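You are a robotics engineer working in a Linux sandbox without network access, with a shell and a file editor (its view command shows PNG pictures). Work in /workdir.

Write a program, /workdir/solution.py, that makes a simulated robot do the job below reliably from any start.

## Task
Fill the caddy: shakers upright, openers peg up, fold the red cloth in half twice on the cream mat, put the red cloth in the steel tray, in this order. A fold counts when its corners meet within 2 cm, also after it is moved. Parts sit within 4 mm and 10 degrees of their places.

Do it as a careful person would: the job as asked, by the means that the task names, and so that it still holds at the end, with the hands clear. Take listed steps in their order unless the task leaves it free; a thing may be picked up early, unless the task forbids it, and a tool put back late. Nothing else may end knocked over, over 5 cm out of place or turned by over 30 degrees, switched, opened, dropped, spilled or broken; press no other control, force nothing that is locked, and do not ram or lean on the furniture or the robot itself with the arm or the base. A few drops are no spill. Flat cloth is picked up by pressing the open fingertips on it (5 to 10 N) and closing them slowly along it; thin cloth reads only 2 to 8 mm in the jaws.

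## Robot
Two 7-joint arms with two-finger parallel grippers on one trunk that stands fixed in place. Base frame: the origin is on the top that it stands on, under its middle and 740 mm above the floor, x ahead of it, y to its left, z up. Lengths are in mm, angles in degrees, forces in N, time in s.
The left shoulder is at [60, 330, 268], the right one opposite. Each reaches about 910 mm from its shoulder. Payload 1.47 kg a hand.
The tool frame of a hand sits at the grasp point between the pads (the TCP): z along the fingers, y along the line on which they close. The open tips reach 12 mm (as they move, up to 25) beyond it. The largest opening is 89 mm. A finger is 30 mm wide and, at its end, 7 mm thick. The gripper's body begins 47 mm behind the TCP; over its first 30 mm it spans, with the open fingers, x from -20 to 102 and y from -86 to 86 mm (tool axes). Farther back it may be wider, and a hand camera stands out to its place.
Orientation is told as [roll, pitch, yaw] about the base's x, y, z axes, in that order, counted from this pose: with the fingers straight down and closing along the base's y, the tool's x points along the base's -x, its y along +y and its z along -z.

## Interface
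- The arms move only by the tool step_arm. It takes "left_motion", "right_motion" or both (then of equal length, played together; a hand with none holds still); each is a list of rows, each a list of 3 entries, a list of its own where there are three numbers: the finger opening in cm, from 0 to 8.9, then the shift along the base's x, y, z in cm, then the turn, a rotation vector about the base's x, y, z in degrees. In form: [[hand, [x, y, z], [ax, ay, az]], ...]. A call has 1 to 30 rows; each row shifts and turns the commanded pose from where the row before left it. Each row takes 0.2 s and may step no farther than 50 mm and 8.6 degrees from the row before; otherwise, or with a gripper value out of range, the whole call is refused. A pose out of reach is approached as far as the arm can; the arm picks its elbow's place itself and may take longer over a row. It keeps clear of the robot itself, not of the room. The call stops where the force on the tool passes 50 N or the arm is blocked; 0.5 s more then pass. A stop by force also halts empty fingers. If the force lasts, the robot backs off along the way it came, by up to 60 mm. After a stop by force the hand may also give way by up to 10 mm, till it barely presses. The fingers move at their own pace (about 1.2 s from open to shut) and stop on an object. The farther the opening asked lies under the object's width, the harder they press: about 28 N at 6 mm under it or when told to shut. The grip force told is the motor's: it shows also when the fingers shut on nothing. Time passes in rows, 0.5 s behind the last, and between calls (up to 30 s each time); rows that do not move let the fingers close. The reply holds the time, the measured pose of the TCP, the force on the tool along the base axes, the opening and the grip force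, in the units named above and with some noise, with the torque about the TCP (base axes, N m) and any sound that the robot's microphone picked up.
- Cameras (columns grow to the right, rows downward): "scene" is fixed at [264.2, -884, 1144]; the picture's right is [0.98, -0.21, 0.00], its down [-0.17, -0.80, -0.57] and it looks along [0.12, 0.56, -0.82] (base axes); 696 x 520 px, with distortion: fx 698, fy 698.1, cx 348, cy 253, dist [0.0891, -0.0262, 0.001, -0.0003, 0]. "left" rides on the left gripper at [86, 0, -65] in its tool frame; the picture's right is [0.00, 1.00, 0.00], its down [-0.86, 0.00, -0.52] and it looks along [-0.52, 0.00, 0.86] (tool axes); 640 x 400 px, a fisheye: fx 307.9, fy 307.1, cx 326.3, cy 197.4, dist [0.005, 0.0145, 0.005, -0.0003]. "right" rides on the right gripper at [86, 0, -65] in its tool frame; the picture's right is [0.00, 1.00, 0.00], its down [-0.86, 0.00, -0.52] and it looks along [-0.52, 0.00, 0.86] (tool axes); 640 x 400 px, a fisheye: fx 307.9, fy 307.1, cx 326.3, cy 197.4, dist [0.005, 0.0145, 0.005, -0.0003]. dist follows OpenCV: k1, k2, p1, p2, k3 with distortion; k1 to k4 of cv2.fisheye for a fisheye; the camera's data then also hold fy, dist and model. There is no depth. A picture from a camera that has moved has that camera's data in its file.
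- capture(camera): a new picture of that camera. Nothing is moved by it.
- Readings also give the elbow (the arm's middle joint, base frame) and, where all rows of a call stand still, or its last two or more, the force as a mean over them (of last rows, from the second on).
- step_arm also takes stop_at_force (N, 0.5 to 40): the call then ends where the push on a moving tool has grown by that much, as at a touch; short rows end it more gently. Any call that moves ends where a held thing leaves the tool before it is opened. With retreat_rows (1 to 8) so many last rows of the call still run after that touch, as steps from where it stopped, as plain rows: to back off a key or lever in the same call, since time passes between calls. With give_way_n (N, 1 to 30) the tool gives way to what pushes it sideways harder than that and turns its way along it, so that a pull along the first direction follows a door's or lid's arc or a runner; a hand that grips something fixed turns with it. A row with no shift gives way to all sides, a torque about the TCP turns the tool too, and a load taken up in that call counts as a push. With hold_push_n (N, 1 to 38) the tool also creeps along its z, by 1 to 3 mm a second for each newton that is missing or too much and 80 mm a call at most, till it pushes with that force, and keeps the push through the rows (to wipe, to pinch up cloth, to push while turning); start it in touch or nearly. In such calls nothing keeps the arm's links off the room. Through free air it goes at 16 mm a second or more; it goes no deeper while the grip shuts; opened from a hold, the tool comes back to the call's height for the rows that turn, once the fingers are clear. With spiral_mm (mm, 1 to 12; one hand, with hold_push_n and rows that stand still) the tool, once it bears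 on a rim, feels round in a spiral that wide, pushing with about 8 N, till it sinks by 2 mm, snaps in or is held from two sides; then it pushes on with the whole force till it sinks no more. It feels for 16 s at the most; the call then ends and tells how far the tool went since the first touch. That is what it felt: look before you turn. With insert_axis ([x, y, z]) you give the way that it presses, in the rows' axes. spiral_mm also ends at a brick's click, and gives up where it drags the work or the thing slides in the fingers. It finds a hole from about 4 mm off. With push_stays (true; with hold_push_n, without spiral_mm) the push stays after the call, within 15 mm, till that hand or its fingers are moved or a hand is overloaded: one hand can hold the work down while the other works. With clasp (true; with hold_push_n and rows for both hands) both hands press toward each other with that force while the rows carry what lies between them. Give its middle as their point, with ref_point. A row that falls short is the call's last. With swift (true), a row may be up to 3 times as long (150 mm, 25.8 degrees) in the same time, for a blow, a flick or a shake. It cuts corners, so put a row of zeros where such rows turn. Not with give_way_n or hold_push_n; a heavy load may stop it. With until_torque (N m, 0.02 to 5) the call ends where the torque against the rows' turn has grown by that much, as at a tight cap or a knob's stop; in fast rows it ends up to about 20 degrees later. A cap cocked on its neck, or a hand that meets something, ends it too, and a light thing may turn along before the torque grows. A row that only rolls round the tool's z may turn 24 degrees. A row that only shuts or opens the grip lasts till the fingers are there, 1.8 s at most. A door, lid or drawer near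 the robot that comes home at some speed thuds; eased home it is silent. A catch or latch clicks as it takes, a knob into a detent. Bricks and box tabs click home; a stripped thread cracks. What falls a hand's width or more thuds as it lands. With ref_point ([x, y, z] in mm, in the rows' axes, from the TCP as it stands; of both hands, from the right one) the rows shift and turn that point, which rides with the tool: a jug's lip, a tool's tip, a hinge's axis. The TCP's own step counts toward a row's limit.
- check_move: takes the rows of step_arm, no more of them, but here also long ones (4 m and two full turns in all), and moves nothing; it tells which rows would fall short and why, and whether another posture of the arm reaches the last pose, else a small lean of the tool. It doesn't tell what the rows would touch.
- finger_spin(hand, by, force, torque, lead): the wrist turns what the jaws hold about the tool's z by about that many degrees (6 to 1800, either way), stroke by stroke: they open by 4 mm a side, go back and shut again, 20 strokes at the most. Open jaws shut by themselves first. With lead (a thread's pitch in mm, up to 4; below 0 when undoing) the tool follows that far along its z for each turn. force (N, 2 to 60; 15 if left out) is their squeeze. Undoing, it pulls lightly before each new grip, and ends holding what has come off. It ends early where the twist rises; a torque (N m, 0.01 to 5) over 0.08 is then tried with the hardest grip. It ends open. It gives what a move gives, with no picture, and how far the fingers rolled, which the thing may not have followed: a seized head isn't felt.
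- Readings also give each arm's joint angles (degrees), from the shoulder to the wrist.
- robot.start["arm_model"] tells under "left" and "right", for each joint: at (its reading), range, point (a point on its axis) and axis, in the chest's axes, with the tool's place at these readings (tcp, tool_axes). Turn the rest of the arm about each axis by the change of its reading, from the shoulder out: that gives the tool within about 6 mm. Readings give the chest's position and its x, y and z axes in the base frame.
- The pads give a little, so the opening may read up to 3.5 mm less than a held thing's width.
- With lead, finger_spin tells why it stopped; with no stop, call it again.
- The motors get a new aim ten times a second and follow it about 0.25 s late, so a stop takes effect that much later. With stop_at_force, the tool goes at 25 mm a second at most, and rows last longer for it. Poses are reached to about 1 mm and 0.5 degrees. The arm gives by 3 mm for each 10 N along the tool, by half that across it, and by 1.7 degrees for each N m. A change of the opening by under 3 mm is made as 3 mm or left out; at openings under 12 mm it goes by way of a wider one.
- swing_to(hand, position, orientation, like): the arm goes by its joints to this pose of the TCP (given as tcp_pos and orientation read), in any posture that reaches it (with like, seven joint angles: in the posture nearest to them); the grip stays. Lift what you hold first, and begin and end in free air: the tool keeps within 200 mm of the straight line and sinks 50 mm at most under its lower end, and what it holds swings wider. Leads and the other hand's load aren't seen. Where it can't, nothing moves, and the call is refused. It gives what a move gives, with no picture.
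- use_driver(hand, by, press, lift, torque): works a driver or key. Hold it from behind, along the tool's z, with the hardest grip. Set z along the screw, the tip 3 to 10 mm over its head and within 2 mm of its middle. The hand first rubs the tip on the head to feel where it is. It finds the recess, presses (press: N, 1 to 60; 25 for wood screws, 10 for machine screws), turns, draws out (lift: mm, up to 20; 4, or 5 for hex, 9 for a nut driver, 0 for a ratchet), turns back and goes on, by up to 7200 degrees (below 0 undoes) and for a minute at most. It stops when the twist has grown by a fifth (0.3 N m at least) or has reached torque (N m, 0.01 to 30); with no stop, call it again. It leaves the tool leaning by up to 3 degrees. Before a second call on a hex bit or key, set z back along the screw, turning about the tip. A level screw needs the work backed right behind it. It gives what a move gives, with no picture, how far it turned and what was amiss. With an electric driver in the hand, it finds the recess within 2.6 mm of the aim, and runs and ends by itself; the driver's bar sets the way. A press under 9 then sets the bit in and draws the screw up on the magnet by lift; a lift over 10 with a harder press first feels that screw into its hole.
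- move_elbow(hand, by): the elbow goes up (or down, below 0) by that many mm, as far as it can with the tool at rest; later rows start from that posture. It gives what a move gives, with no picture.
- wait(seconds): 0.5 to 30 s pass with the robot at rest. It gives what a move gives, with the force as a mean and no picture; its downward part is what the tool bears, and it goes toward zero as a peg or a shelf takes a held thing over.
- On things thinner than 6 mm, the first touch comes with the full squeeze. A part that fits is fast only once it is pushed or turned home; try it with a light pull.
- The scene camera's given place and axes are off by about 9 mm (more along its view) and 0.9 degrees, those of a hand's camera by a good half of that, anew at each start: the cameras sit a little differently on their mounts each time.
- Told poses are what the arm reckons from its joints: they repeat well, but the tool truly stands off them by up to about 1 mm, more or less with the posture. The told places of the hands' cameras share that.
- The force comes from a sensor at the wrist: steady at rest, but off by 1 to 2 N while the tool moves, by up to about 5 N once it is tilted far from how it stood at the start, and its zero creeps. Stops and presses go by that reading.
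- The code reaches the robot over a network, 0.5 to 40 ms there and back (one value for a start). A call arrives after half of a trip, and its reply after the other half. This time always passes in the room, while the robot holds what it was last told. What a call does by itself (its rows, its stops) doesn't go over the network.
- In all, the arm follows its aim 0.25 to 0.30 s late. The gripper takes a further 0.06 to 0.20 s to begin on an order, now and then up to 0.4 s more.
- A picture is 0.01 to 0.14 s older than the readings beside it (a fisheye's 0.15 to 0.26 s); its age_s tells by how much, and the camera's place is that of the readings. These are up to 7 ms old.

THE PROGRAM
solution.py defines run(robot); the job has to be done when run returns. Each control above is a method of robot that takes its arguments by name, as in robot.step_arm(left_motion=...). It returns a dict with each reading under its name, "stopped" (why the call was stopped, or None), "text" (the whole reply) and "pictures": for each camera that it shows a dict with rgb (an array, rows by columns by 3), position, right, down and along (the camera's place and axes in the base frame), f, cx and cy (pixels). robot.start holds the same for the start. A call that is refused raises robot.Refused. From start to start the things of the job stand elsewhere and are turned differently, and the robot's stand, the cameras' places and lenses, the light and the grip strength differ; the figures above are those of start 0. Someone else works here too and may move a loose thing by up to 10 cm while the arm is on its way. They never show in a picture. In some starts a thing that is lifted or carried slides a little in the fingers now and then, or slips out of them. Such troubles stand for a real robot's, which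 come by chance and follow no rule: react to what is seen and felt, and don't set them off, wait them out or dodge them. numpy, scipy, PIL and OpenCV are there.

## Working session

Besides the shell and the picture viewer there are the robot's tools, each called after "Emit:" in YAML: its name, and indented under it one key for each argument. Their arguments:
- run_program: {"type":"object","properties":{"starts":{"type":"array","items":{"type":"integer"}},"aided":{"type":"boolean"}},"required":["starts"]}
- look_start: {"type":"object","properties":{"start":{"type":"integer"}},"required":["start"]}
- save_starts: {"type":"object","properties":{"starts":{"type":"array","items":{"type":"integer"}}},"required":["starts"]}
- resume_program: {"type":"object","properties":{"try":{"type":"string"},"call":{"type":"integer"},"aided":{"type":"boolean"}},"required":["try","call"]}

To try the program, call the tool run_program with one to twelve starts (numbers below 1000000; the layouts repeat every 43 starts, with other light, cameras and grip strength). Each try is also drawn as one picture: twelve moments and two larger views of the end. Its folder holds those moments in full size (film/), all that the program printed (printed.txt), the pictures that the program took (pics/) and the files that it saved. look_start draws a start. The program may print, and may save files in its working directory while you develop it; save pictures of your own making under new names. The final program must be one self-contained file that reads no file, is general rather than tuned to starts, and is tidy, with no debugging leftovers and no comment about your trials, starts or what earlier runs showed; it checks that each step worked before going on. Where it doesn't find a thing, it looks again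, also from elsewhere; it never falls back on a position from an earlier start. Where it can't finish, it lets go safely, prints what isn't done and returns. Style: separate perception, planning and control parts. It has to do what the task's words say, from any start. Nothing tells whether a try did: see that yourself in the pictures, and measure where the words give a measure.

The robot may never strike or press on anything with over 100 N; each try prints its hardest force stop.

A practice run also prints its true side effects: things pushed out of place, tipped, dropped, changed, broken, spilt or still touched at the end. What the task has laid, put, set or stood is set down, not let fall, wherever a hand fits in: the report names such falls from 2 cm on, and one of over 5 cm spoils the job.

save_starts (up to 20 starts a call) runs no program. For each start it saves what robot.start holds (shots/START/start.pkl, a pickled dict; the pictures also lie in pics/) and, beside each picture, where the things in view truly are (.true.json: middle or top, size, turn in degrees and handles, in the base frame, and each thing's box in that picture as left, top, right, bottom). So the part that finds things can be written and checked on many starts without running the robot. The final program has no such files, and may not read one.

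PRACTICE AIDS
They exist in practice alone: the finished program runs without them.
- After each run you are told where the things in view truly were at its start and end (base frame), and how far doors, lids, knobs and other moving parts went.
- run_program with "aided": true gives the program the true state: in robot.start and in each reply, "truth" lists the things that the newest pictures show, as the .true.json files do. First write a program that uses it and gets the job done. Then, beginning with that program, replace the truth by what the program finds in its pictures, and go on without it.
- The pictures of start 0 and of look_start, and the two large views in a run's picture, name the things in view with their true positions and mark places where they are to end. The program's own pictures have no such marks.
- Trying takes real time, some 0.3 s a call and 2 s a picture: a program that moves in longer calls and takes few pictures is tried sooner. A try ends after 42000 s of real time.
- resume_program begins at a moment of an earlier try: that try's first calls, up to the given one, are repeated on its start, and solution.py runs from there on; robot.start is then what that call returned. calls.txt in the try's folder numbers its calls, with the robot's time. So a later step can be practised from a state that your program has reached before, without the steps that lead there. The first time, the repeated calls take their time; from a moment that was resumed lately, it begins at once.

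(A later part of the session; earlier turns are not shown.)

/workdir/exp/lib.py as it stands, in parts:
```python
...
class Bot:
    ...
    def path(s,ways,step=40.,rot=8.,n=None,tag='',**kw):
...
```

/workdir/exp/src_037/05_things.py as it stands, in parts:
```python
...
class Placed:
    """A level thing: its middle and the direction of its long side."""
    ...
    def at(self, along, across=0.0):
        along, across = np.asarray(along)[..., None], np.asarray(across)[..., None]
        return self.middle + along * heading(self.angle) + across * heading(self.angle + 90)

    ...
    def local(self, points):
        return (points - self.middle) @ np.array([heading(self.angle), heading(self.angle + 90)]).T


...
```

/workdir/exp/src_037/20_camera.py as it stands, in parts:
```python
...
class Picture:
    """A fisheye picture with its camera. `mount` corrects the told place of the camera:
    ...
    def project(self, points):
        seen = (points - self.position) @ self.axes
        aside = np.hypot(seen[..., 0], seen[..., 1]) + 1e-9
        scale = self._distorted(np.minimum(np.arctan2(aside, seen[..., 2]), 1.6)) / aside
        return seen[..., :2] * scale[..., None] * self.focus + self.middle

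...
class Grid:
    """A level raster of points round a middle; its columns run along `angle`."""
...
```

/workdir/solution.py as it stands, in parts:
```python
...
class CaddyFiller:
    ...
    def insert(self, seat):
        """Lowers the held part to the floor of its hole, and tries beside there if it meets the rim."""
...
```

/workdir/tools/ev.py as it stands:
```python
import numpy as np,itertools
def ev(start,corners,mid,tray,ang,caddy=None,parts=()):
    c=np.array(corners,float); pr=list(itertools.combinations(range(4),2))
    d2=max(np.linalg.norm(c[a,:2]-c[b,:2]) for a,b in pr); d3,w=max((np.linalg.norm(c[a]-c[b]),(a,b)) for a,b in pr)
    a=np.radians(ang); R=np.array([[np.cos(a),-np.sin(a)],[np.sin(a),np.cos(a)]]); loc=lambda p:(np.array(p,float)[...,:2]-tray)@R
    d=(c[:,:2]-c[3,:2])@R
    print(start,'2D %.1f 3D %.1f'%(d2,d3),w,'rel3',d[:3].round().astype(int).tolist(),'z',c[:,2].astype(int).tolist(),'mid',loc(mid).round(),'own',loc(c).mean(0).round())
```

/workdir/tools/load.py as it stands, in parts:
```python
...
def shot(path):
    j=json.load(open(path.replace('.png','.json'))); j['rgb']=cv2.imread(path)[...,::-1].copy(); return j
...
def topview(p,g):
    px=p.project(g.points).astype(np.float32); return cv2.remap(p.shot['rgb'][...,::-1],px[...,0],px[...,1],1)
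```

```bash
cd /workdir; cmp solution.py exp/final_040.py && echo "solution.py is the clean build"; cat > tools/ev040.py <<'EOF'
import sys; sys.path.insert(0,'/workdir/tools')
import numpy as np
from ev import ev
D={
2012:([[532,-123,7],[533,-124,15],[545,-127,18],[540,-120,5]],(646,-96),(642,-95),48,(398,-430,-122),[(450,-345),(423,-386),(399,-428),(374,-468),(346,-514)]),
2013:([[468,-213,7],[471,-212,14],[479,-221,16],[477,-220,5]],(570,-275),(579,-257),0,(287,-333,-3),[(186,-326),(237,-329),(285,-331),(330,-336),(386,-337)]),
2014:([[598,-91,6],[597,-92,14],[608,-102,18],[606,-87,5]],(714,-79),(707,-84),44,(524,-340,45),[(454,-411),(488,-375),(521,-342),(553,-308),(592,-270)]),
2015:([[524,-210,7],[525,-209,14],[534,-216,20],[532,-214,5]],(626,-267),(629,-257),0,(310,-337,0),[(210,-339),(261,-338),(306,-337),(355,-338),(408,-337)]),
2016:([[527,-210,6],[528,-207,16],[537,-214,18],[536,-212,5]],(626,-271),(631,-268),1,(337,-345,0),[(238,-344),(288,-344),(333,-346),(383,-344),(435,-347)]),
2017:([[531,-273,7],[533,-273,14],[538,-284,18],[539,-278,5]],(628,-340),(633,-320),-2,(299,-377,-174),[(397,-367),(347,-371),(301,-376),(254,-380),(200,-387)]),
2018:([[537,-17,7],[540,-6,14],[554,-16,17],[545,-16,5]],(656,-19),(639,-32),44,(378,-323,44),[(305,-392),(341,-357),(376,-325),(410,-293),(448,-256)]),
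2019:([[516,-320,7],[519,-316,14],[527,-324,17],[524,-327,5]],(617,-382),(629,-357),0,(315,-441,-4),[(216,-433),(264,-435),(311,-440),(358,-443),(413,-447)]),
2020:([[523,-199,6],[521,-201,15],[530,-211,20],[532,-201,5]],(621,-263),(626,-259),-1,(336,-326,3),[(237,-331),(288,-330),(332,-328),(382,-326),(434,-323)]),
2021:([[535,-219,6],[536,-222,14],[546,-231,20],[545,-225,5]],(634,-286),(640,-266),-3,(351,-336,4),[(252,-343),(301,-339),(348,-338),(395,-334),(449,-330)]),
2022:([[521,-205,6],[524,-206,14],[527,-217,18],[530,-207,5]],(622,-267),(629,-257),0,(322,-335,-4),[(222,-330),(271,-333),(319,-336),(365,-339),(420,-342)]),
2023:([[535,-278,6],[537,-278,15],[545,-288,20],[545,-281,5]],(639,-335),(645,-325),1,(295,-385,-4),[(194,-377),(244,-381),(292,-385),(338,-388),(393,-392)]),
}
if __name__=='__main__':
  for s,(c,m,t,a,cad,parts) in D.items():
    ev(s,c,m,t,a); h=np.array([np.cos(np.radians(cad[2])),np.sin(np.radians(cad[2]))])
    print('      parts off',[round(float(np.linalg.norm(np.array(p)-np.array(cad[:2])-h*k)),1) for p,k in zip(parts,(-100,-50,-3,44,98))])
EOF
python3 tools/ev040.py; ls runs/040_start2023/film
```

```text
solution.py is the clean build
2012 2D 13.6 3D 17.5 (0, 2) rel3 [[-8, 4], [-8, 3], [-2, -8]] z [7, 15, 18, 5] mid [ 2. -4.] own [-91.  59.]
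      parts off [1.0, 2.2, 0.8, 1.0, 0.9]
2013 2D 13.6 3D 16.3 (0, 2) rel3 [[-9, 7], [-6, 8], [2, -1]] z [7, 14, 16, 5] mid [ -9. -18.] own [-105.   40.]
      parts off [2.1, 1.4, 2.1, 1.2, 1.6]
2014 2D 15.1 3D 19.9 (2, 3) rel3 [[-9, 3], [-10, 3], [-9, -12]] z [6, 14, 18, 5] mid [ 9. -1.] own [-82.  66.]
      parts off [0.8, 0.7, 0.9, 2.3, 1.5]
2015 2D 11.7 3D 17.5 (0, 2) rel3 [[-8, 4], [-7, 5], [2, -2]] z [7, 14, 20, 5] mid [ -3. -10.] own [-100.   45.]
      parts off [2.0, 1.4, 1.0, 1.4, 0.0]
2016 2D 11.4 3D 16.1 (0, 2) rel3 [[-9, 2], [-8, 5], [1, -2]] z [6, 16, 18, 5] mid [-5. -3.] own [-98.  59.]
      parts off [1.4, 1.4, 1.4, 2.2, 2.0]
2017 2D 13.0 3D 17.1 (0, 2) rel3 [[-8, 5], [-6, 5], [-1, -6]] z [7, 14, 18, 5] mid [ -4. -20.] own [-99.  40.]
      parts off [1.5, 1.9, 1.2, 2.0, 1.6]
2018 2D 17.2 3D 19.7 (0, 2) rel3 [[-6, 5], [3, 11], [6, -6]] z [7, 14, 17, 5] mid [21. -2.] own [-56.  79.]
      parts off [1.2, 1.3, 0.2, 0.7, 1.2]
2019 2D 12.1 3D 15.4 (0, 2) rel3 [[-8, 7], [-5, 11], [3, 3]] z [7, 14, 17, 5] mid [-12. -25.] own [-108.   35.]
      parts off [1.3, 2.8, 1.3, 1.4, 0.9]
2020 2D 13.9 3D 19.7 (0, 2) rel3 [[-9, 2], [-11, 0], [-2, -10]] z [6, 15, 20, 5] mid [-5. -4.] own [-100.   54.]
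      parts off [0.9, 2.4, 2.1, 3.1, 2.1]
2021 2D 16.3 3D 21.5 (0, 2) rel3 [[-10, 5], [-9, 3], [1, -6]] z [6, 14, 20, 5] mid [ -5. -20.] own [-102.   36.]
      parts off [0.8, 0.5, 1.8, 1.1, 0.9]
2022 2D 13.4 3D 18.0 (0, 2) rel3 [[-9, 2], [-6, 1], [-3, -10]] z [6, 14, 18, 5] mid [ -7. -10.] own [-104.   48.]
      parts off [2.0, 1.9, 1.2, 1.3, 0.3]
2023 2D 14.1 3D 19.9 (0, 2) rel3 [[-10, 3], [-8, 3], [0, -7]] z [6, 15, 20, 5] mid [ -6. -10.] own [-104.   46.]
      parts off [1.6, 1.2, 0.2, 0.9, 0.3]
00_0s.png
01_21s.png
02_55s.png
03_73s.png
04_93s.png
05_113s.png
06_151s.png
07_183s.png
08_223s.png
09_269s.png
10_323s.png
11_374s.png
```

```bash
cd /workdir; python3 - <<'EOF'
import cv2,glob,numpy as np
im=cv2.imread('runs/040_start2023/film.png'); print(im.shape)
ims=[]
for s in range(2012,2024):
    f=sorted(glob.glob(f'runs/040_start{s}/film/11_*.png'))[0]; a=cv2.imread(f); 
    cv2.putText(a,str(s),(10,30),0,1,(0,255,255),2); ims.append(a)
print(ims[0].shape)
for k in range(2):
    g=ims[6*k:6*k+6]; cv2.imwrite(f'view/end040_{k}.png',np.vstack([np.hstack(g[:3]),np.hstack(g[3:])]))
EOF
```

```text
(1000, 1280, 3)
(400, 640, 3)
```

View /workdir/runs/040_start2021/film.png

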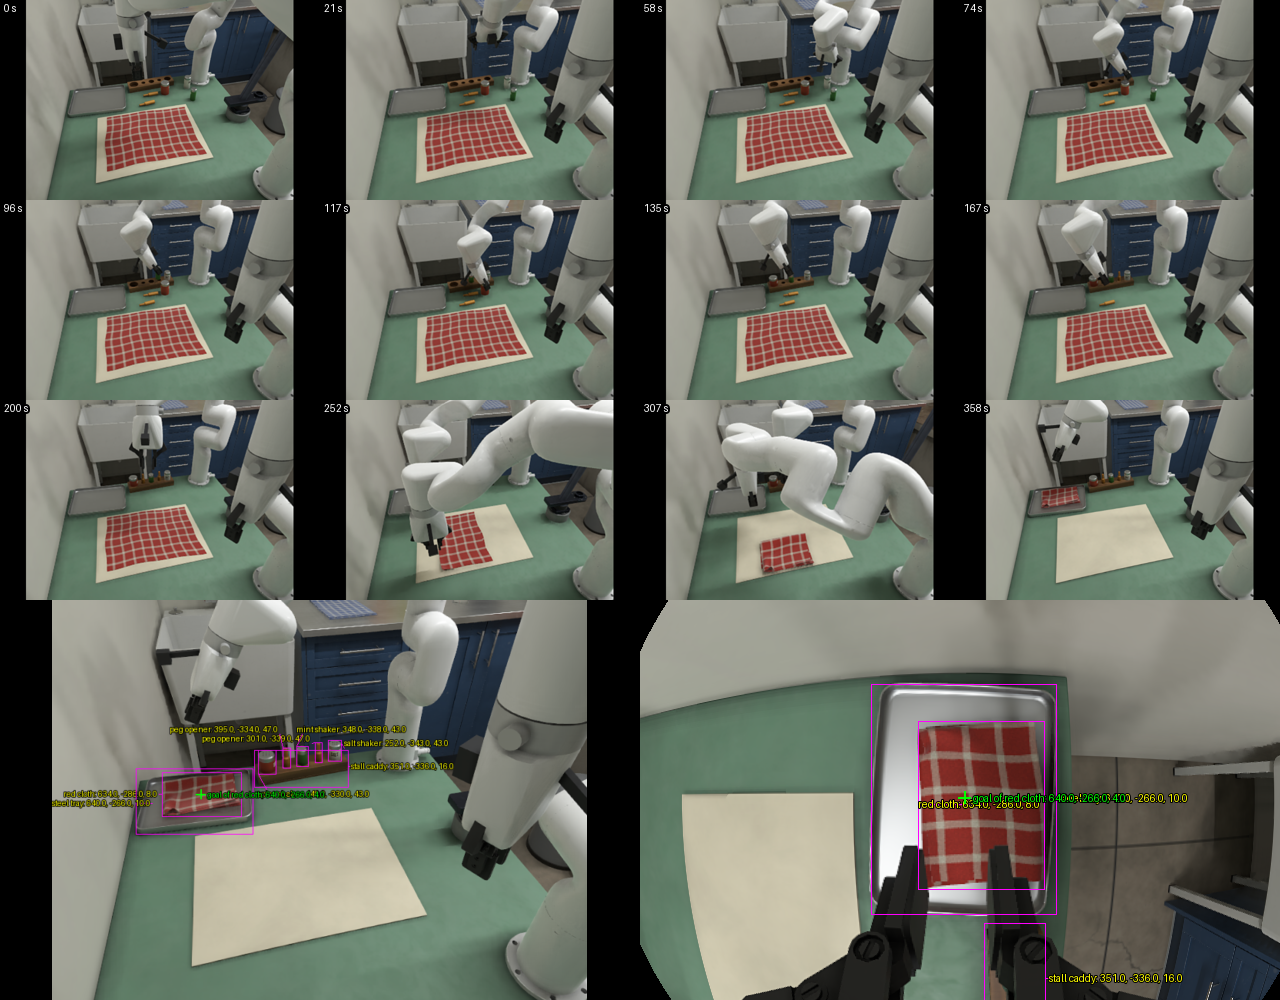

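```bash
cd /workdir; cat > /tmp/m40.py <<'EOF'
import sys; sys.path.insert(0,'/workdir/tools')
from load import *
from ev040 import D
cad,tray=[],[]
for s,(c,m,t,a,cd,parts) in D.items():
    fs=sorted(glob.glob(f'runs/040_start{s}/pics/*_right.png'))[1:]
    P=[Picture(shot(f),np.zeros(6),None) for f in fs]
    C=Placed(np.array([cd[0],cd[1],60.]),cd[2]); ends=C.at(np.array([-140.,140.]))
    def good(p):
        px=p.project(ends); return (px>10).all() and (px[:,0]<630).all() and (px[:,1]<300).all()
    cands=[p for p in P[-14:] if good(p)] or [p for p in P if good(p)]
    p=max(cands[-3:],key=lambda p:np.linalg.norm(np.diff(p.project(ends),axis=0))*abs(C.local(p.position)[1]+1)**.3)
    v=topview(p,Grid(C.middle,(320,150),0.75,cd[2])); cv2.putText(v,str(s),(5,18),0,.6,(0,255,255),2); cad.append(v)
    v=topview(P[-1],Grid(np.array([*t,12.]),(340,280),1.0,a)); cv2.putText(v,str(s),(5,18),0,.6,(0,255,255),2); tray.append(v)
cv2.imwrite('view/cad040.png',np.vstack([np.hstack(cad[i:i+3]) for i in range(0,12,3)]))
cv2.imwrite('view/tray040.png',np.vstack([np.hstack(tray[i:i+4]) for i in range(0,12,4)]))
EOF
python3 /tmp/m40.py; for s in 2014 2023 2020; do echo == $s; grep -n -i "refus\|short\|stop" runs/040_start$s/calls.txt | grep -v "stop_at_force" | head -5 | cut -c1-220; done; sed -n 1,6p runs/040_start2014/calls.txt | cut -c1-200
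```

```text
== 2014
== 2023
== 2020
1 3.5 s step_arm
2 9.5 s swing_to
3 12.1 s step_arm
4 16.2 s step_arm
5 17.6 s swing_to
6 17.6 s capture
```

View /workdir/view/cad040.png

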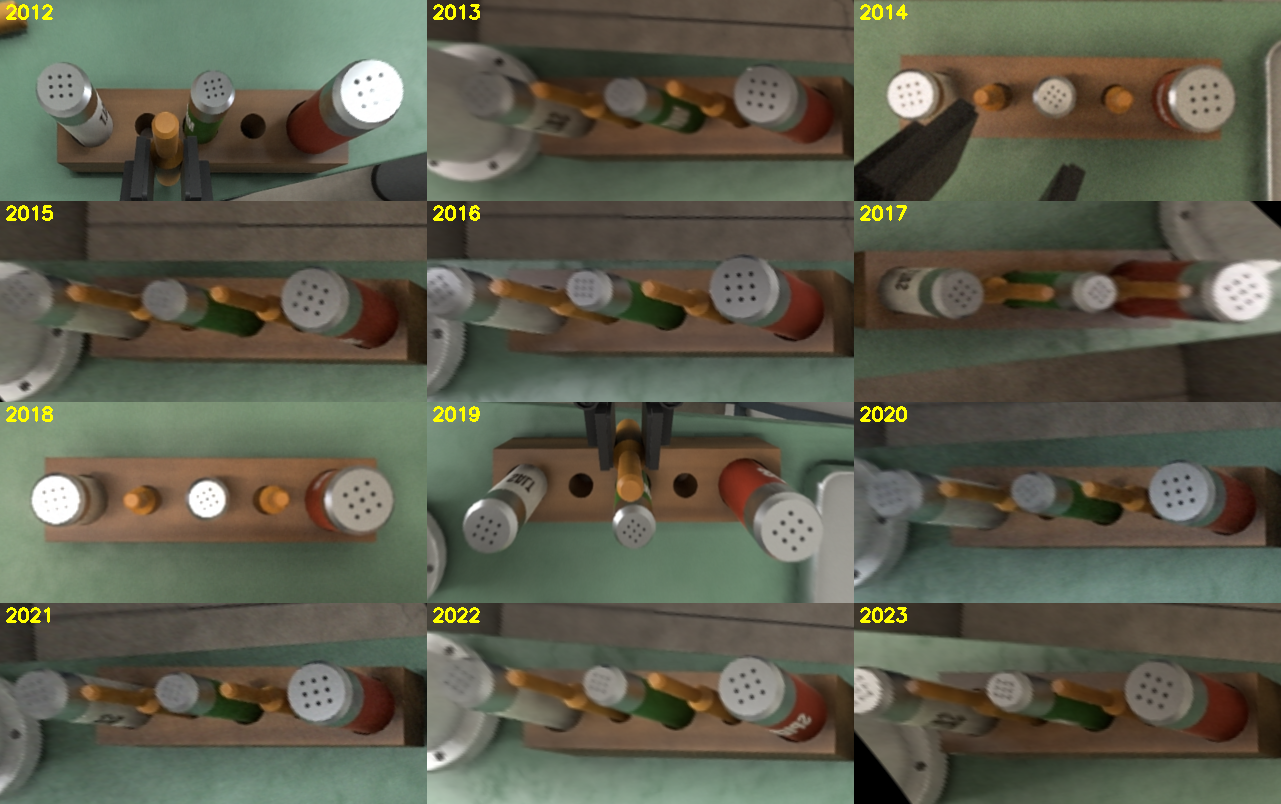

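View /workdir/view/tray040.png

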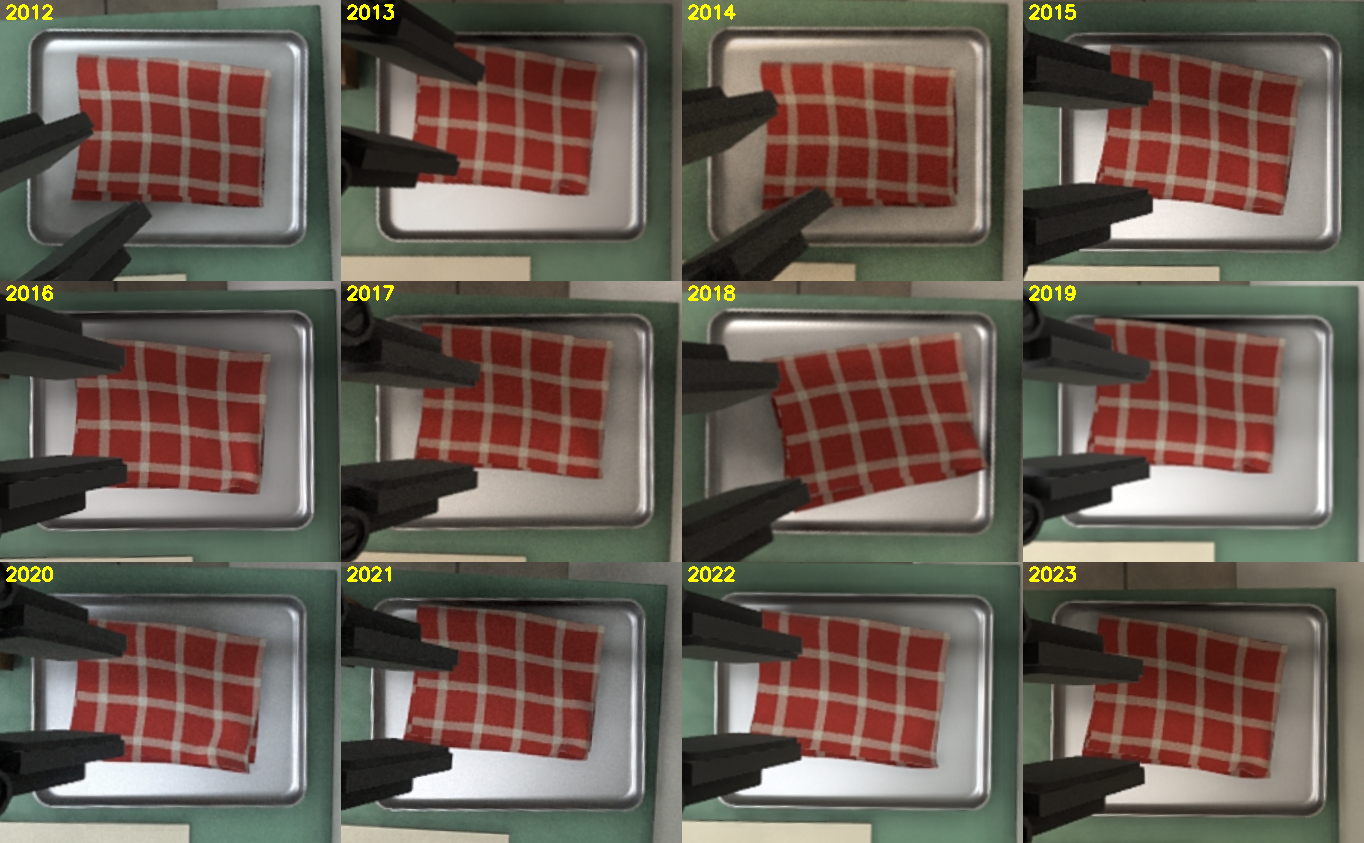

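```bash
cd /workdir; cat > /tmp/m41.py <<'EOF'
import sys; sys.path.insert(0,'/workdir/tools')
from load import *
from ev040 import D
out=[]
for s in (2012,2019):
    cd=D[s][4]; fs=sorted(glob.glob(f'runs/040_start{s}/pics/*_right.png'))[1:]
    C=Placed(np.array([cd[0],cd[1],60.]),cd[2])
    P=[(f,Picture(shot(f),np.zeros(6),None)) for f in fs]
    f,p=[(f,p) for f,p in P if np.linalg.norm(C.local(p.position))<90 and p.position[2]>270][-1]
    print(f); v=cv2.imread(f); cv2.putText(v,str(s),(5,22),0,.7,(0,255,255),2); out.append(v)
cv2.imwrite('view/cad040b.png',np.hstack(out))
EOF
python3 /tmp/m41.py; cmp solution.py exp/final_040.py && cmp solution.py runs/040_start2023/solution.py && echo "final file = the one that was run"
```

```text
runs/040_start2012/pics/139_right.png
runs/040_start2019/pics/116_right.png
final file = the one that was run
```

View /workdir/view/cad040b.png

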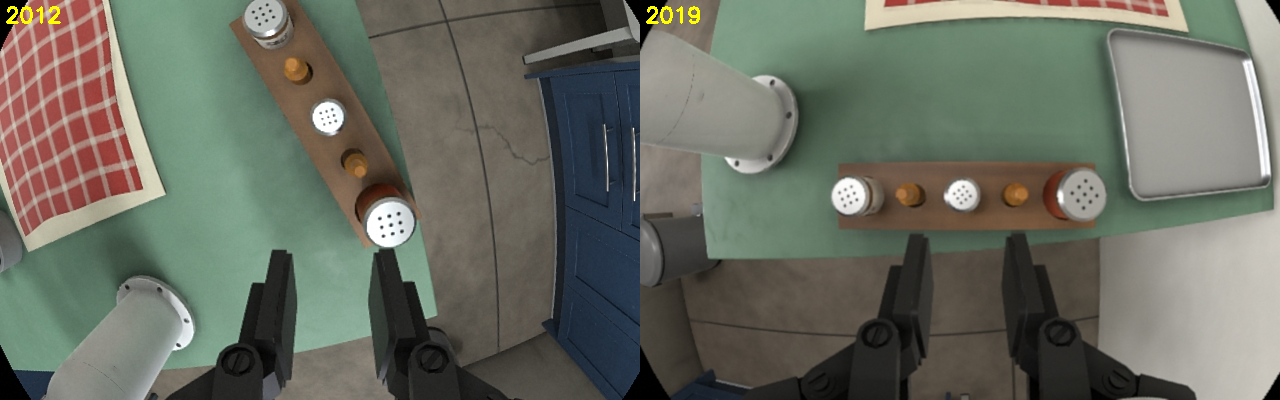

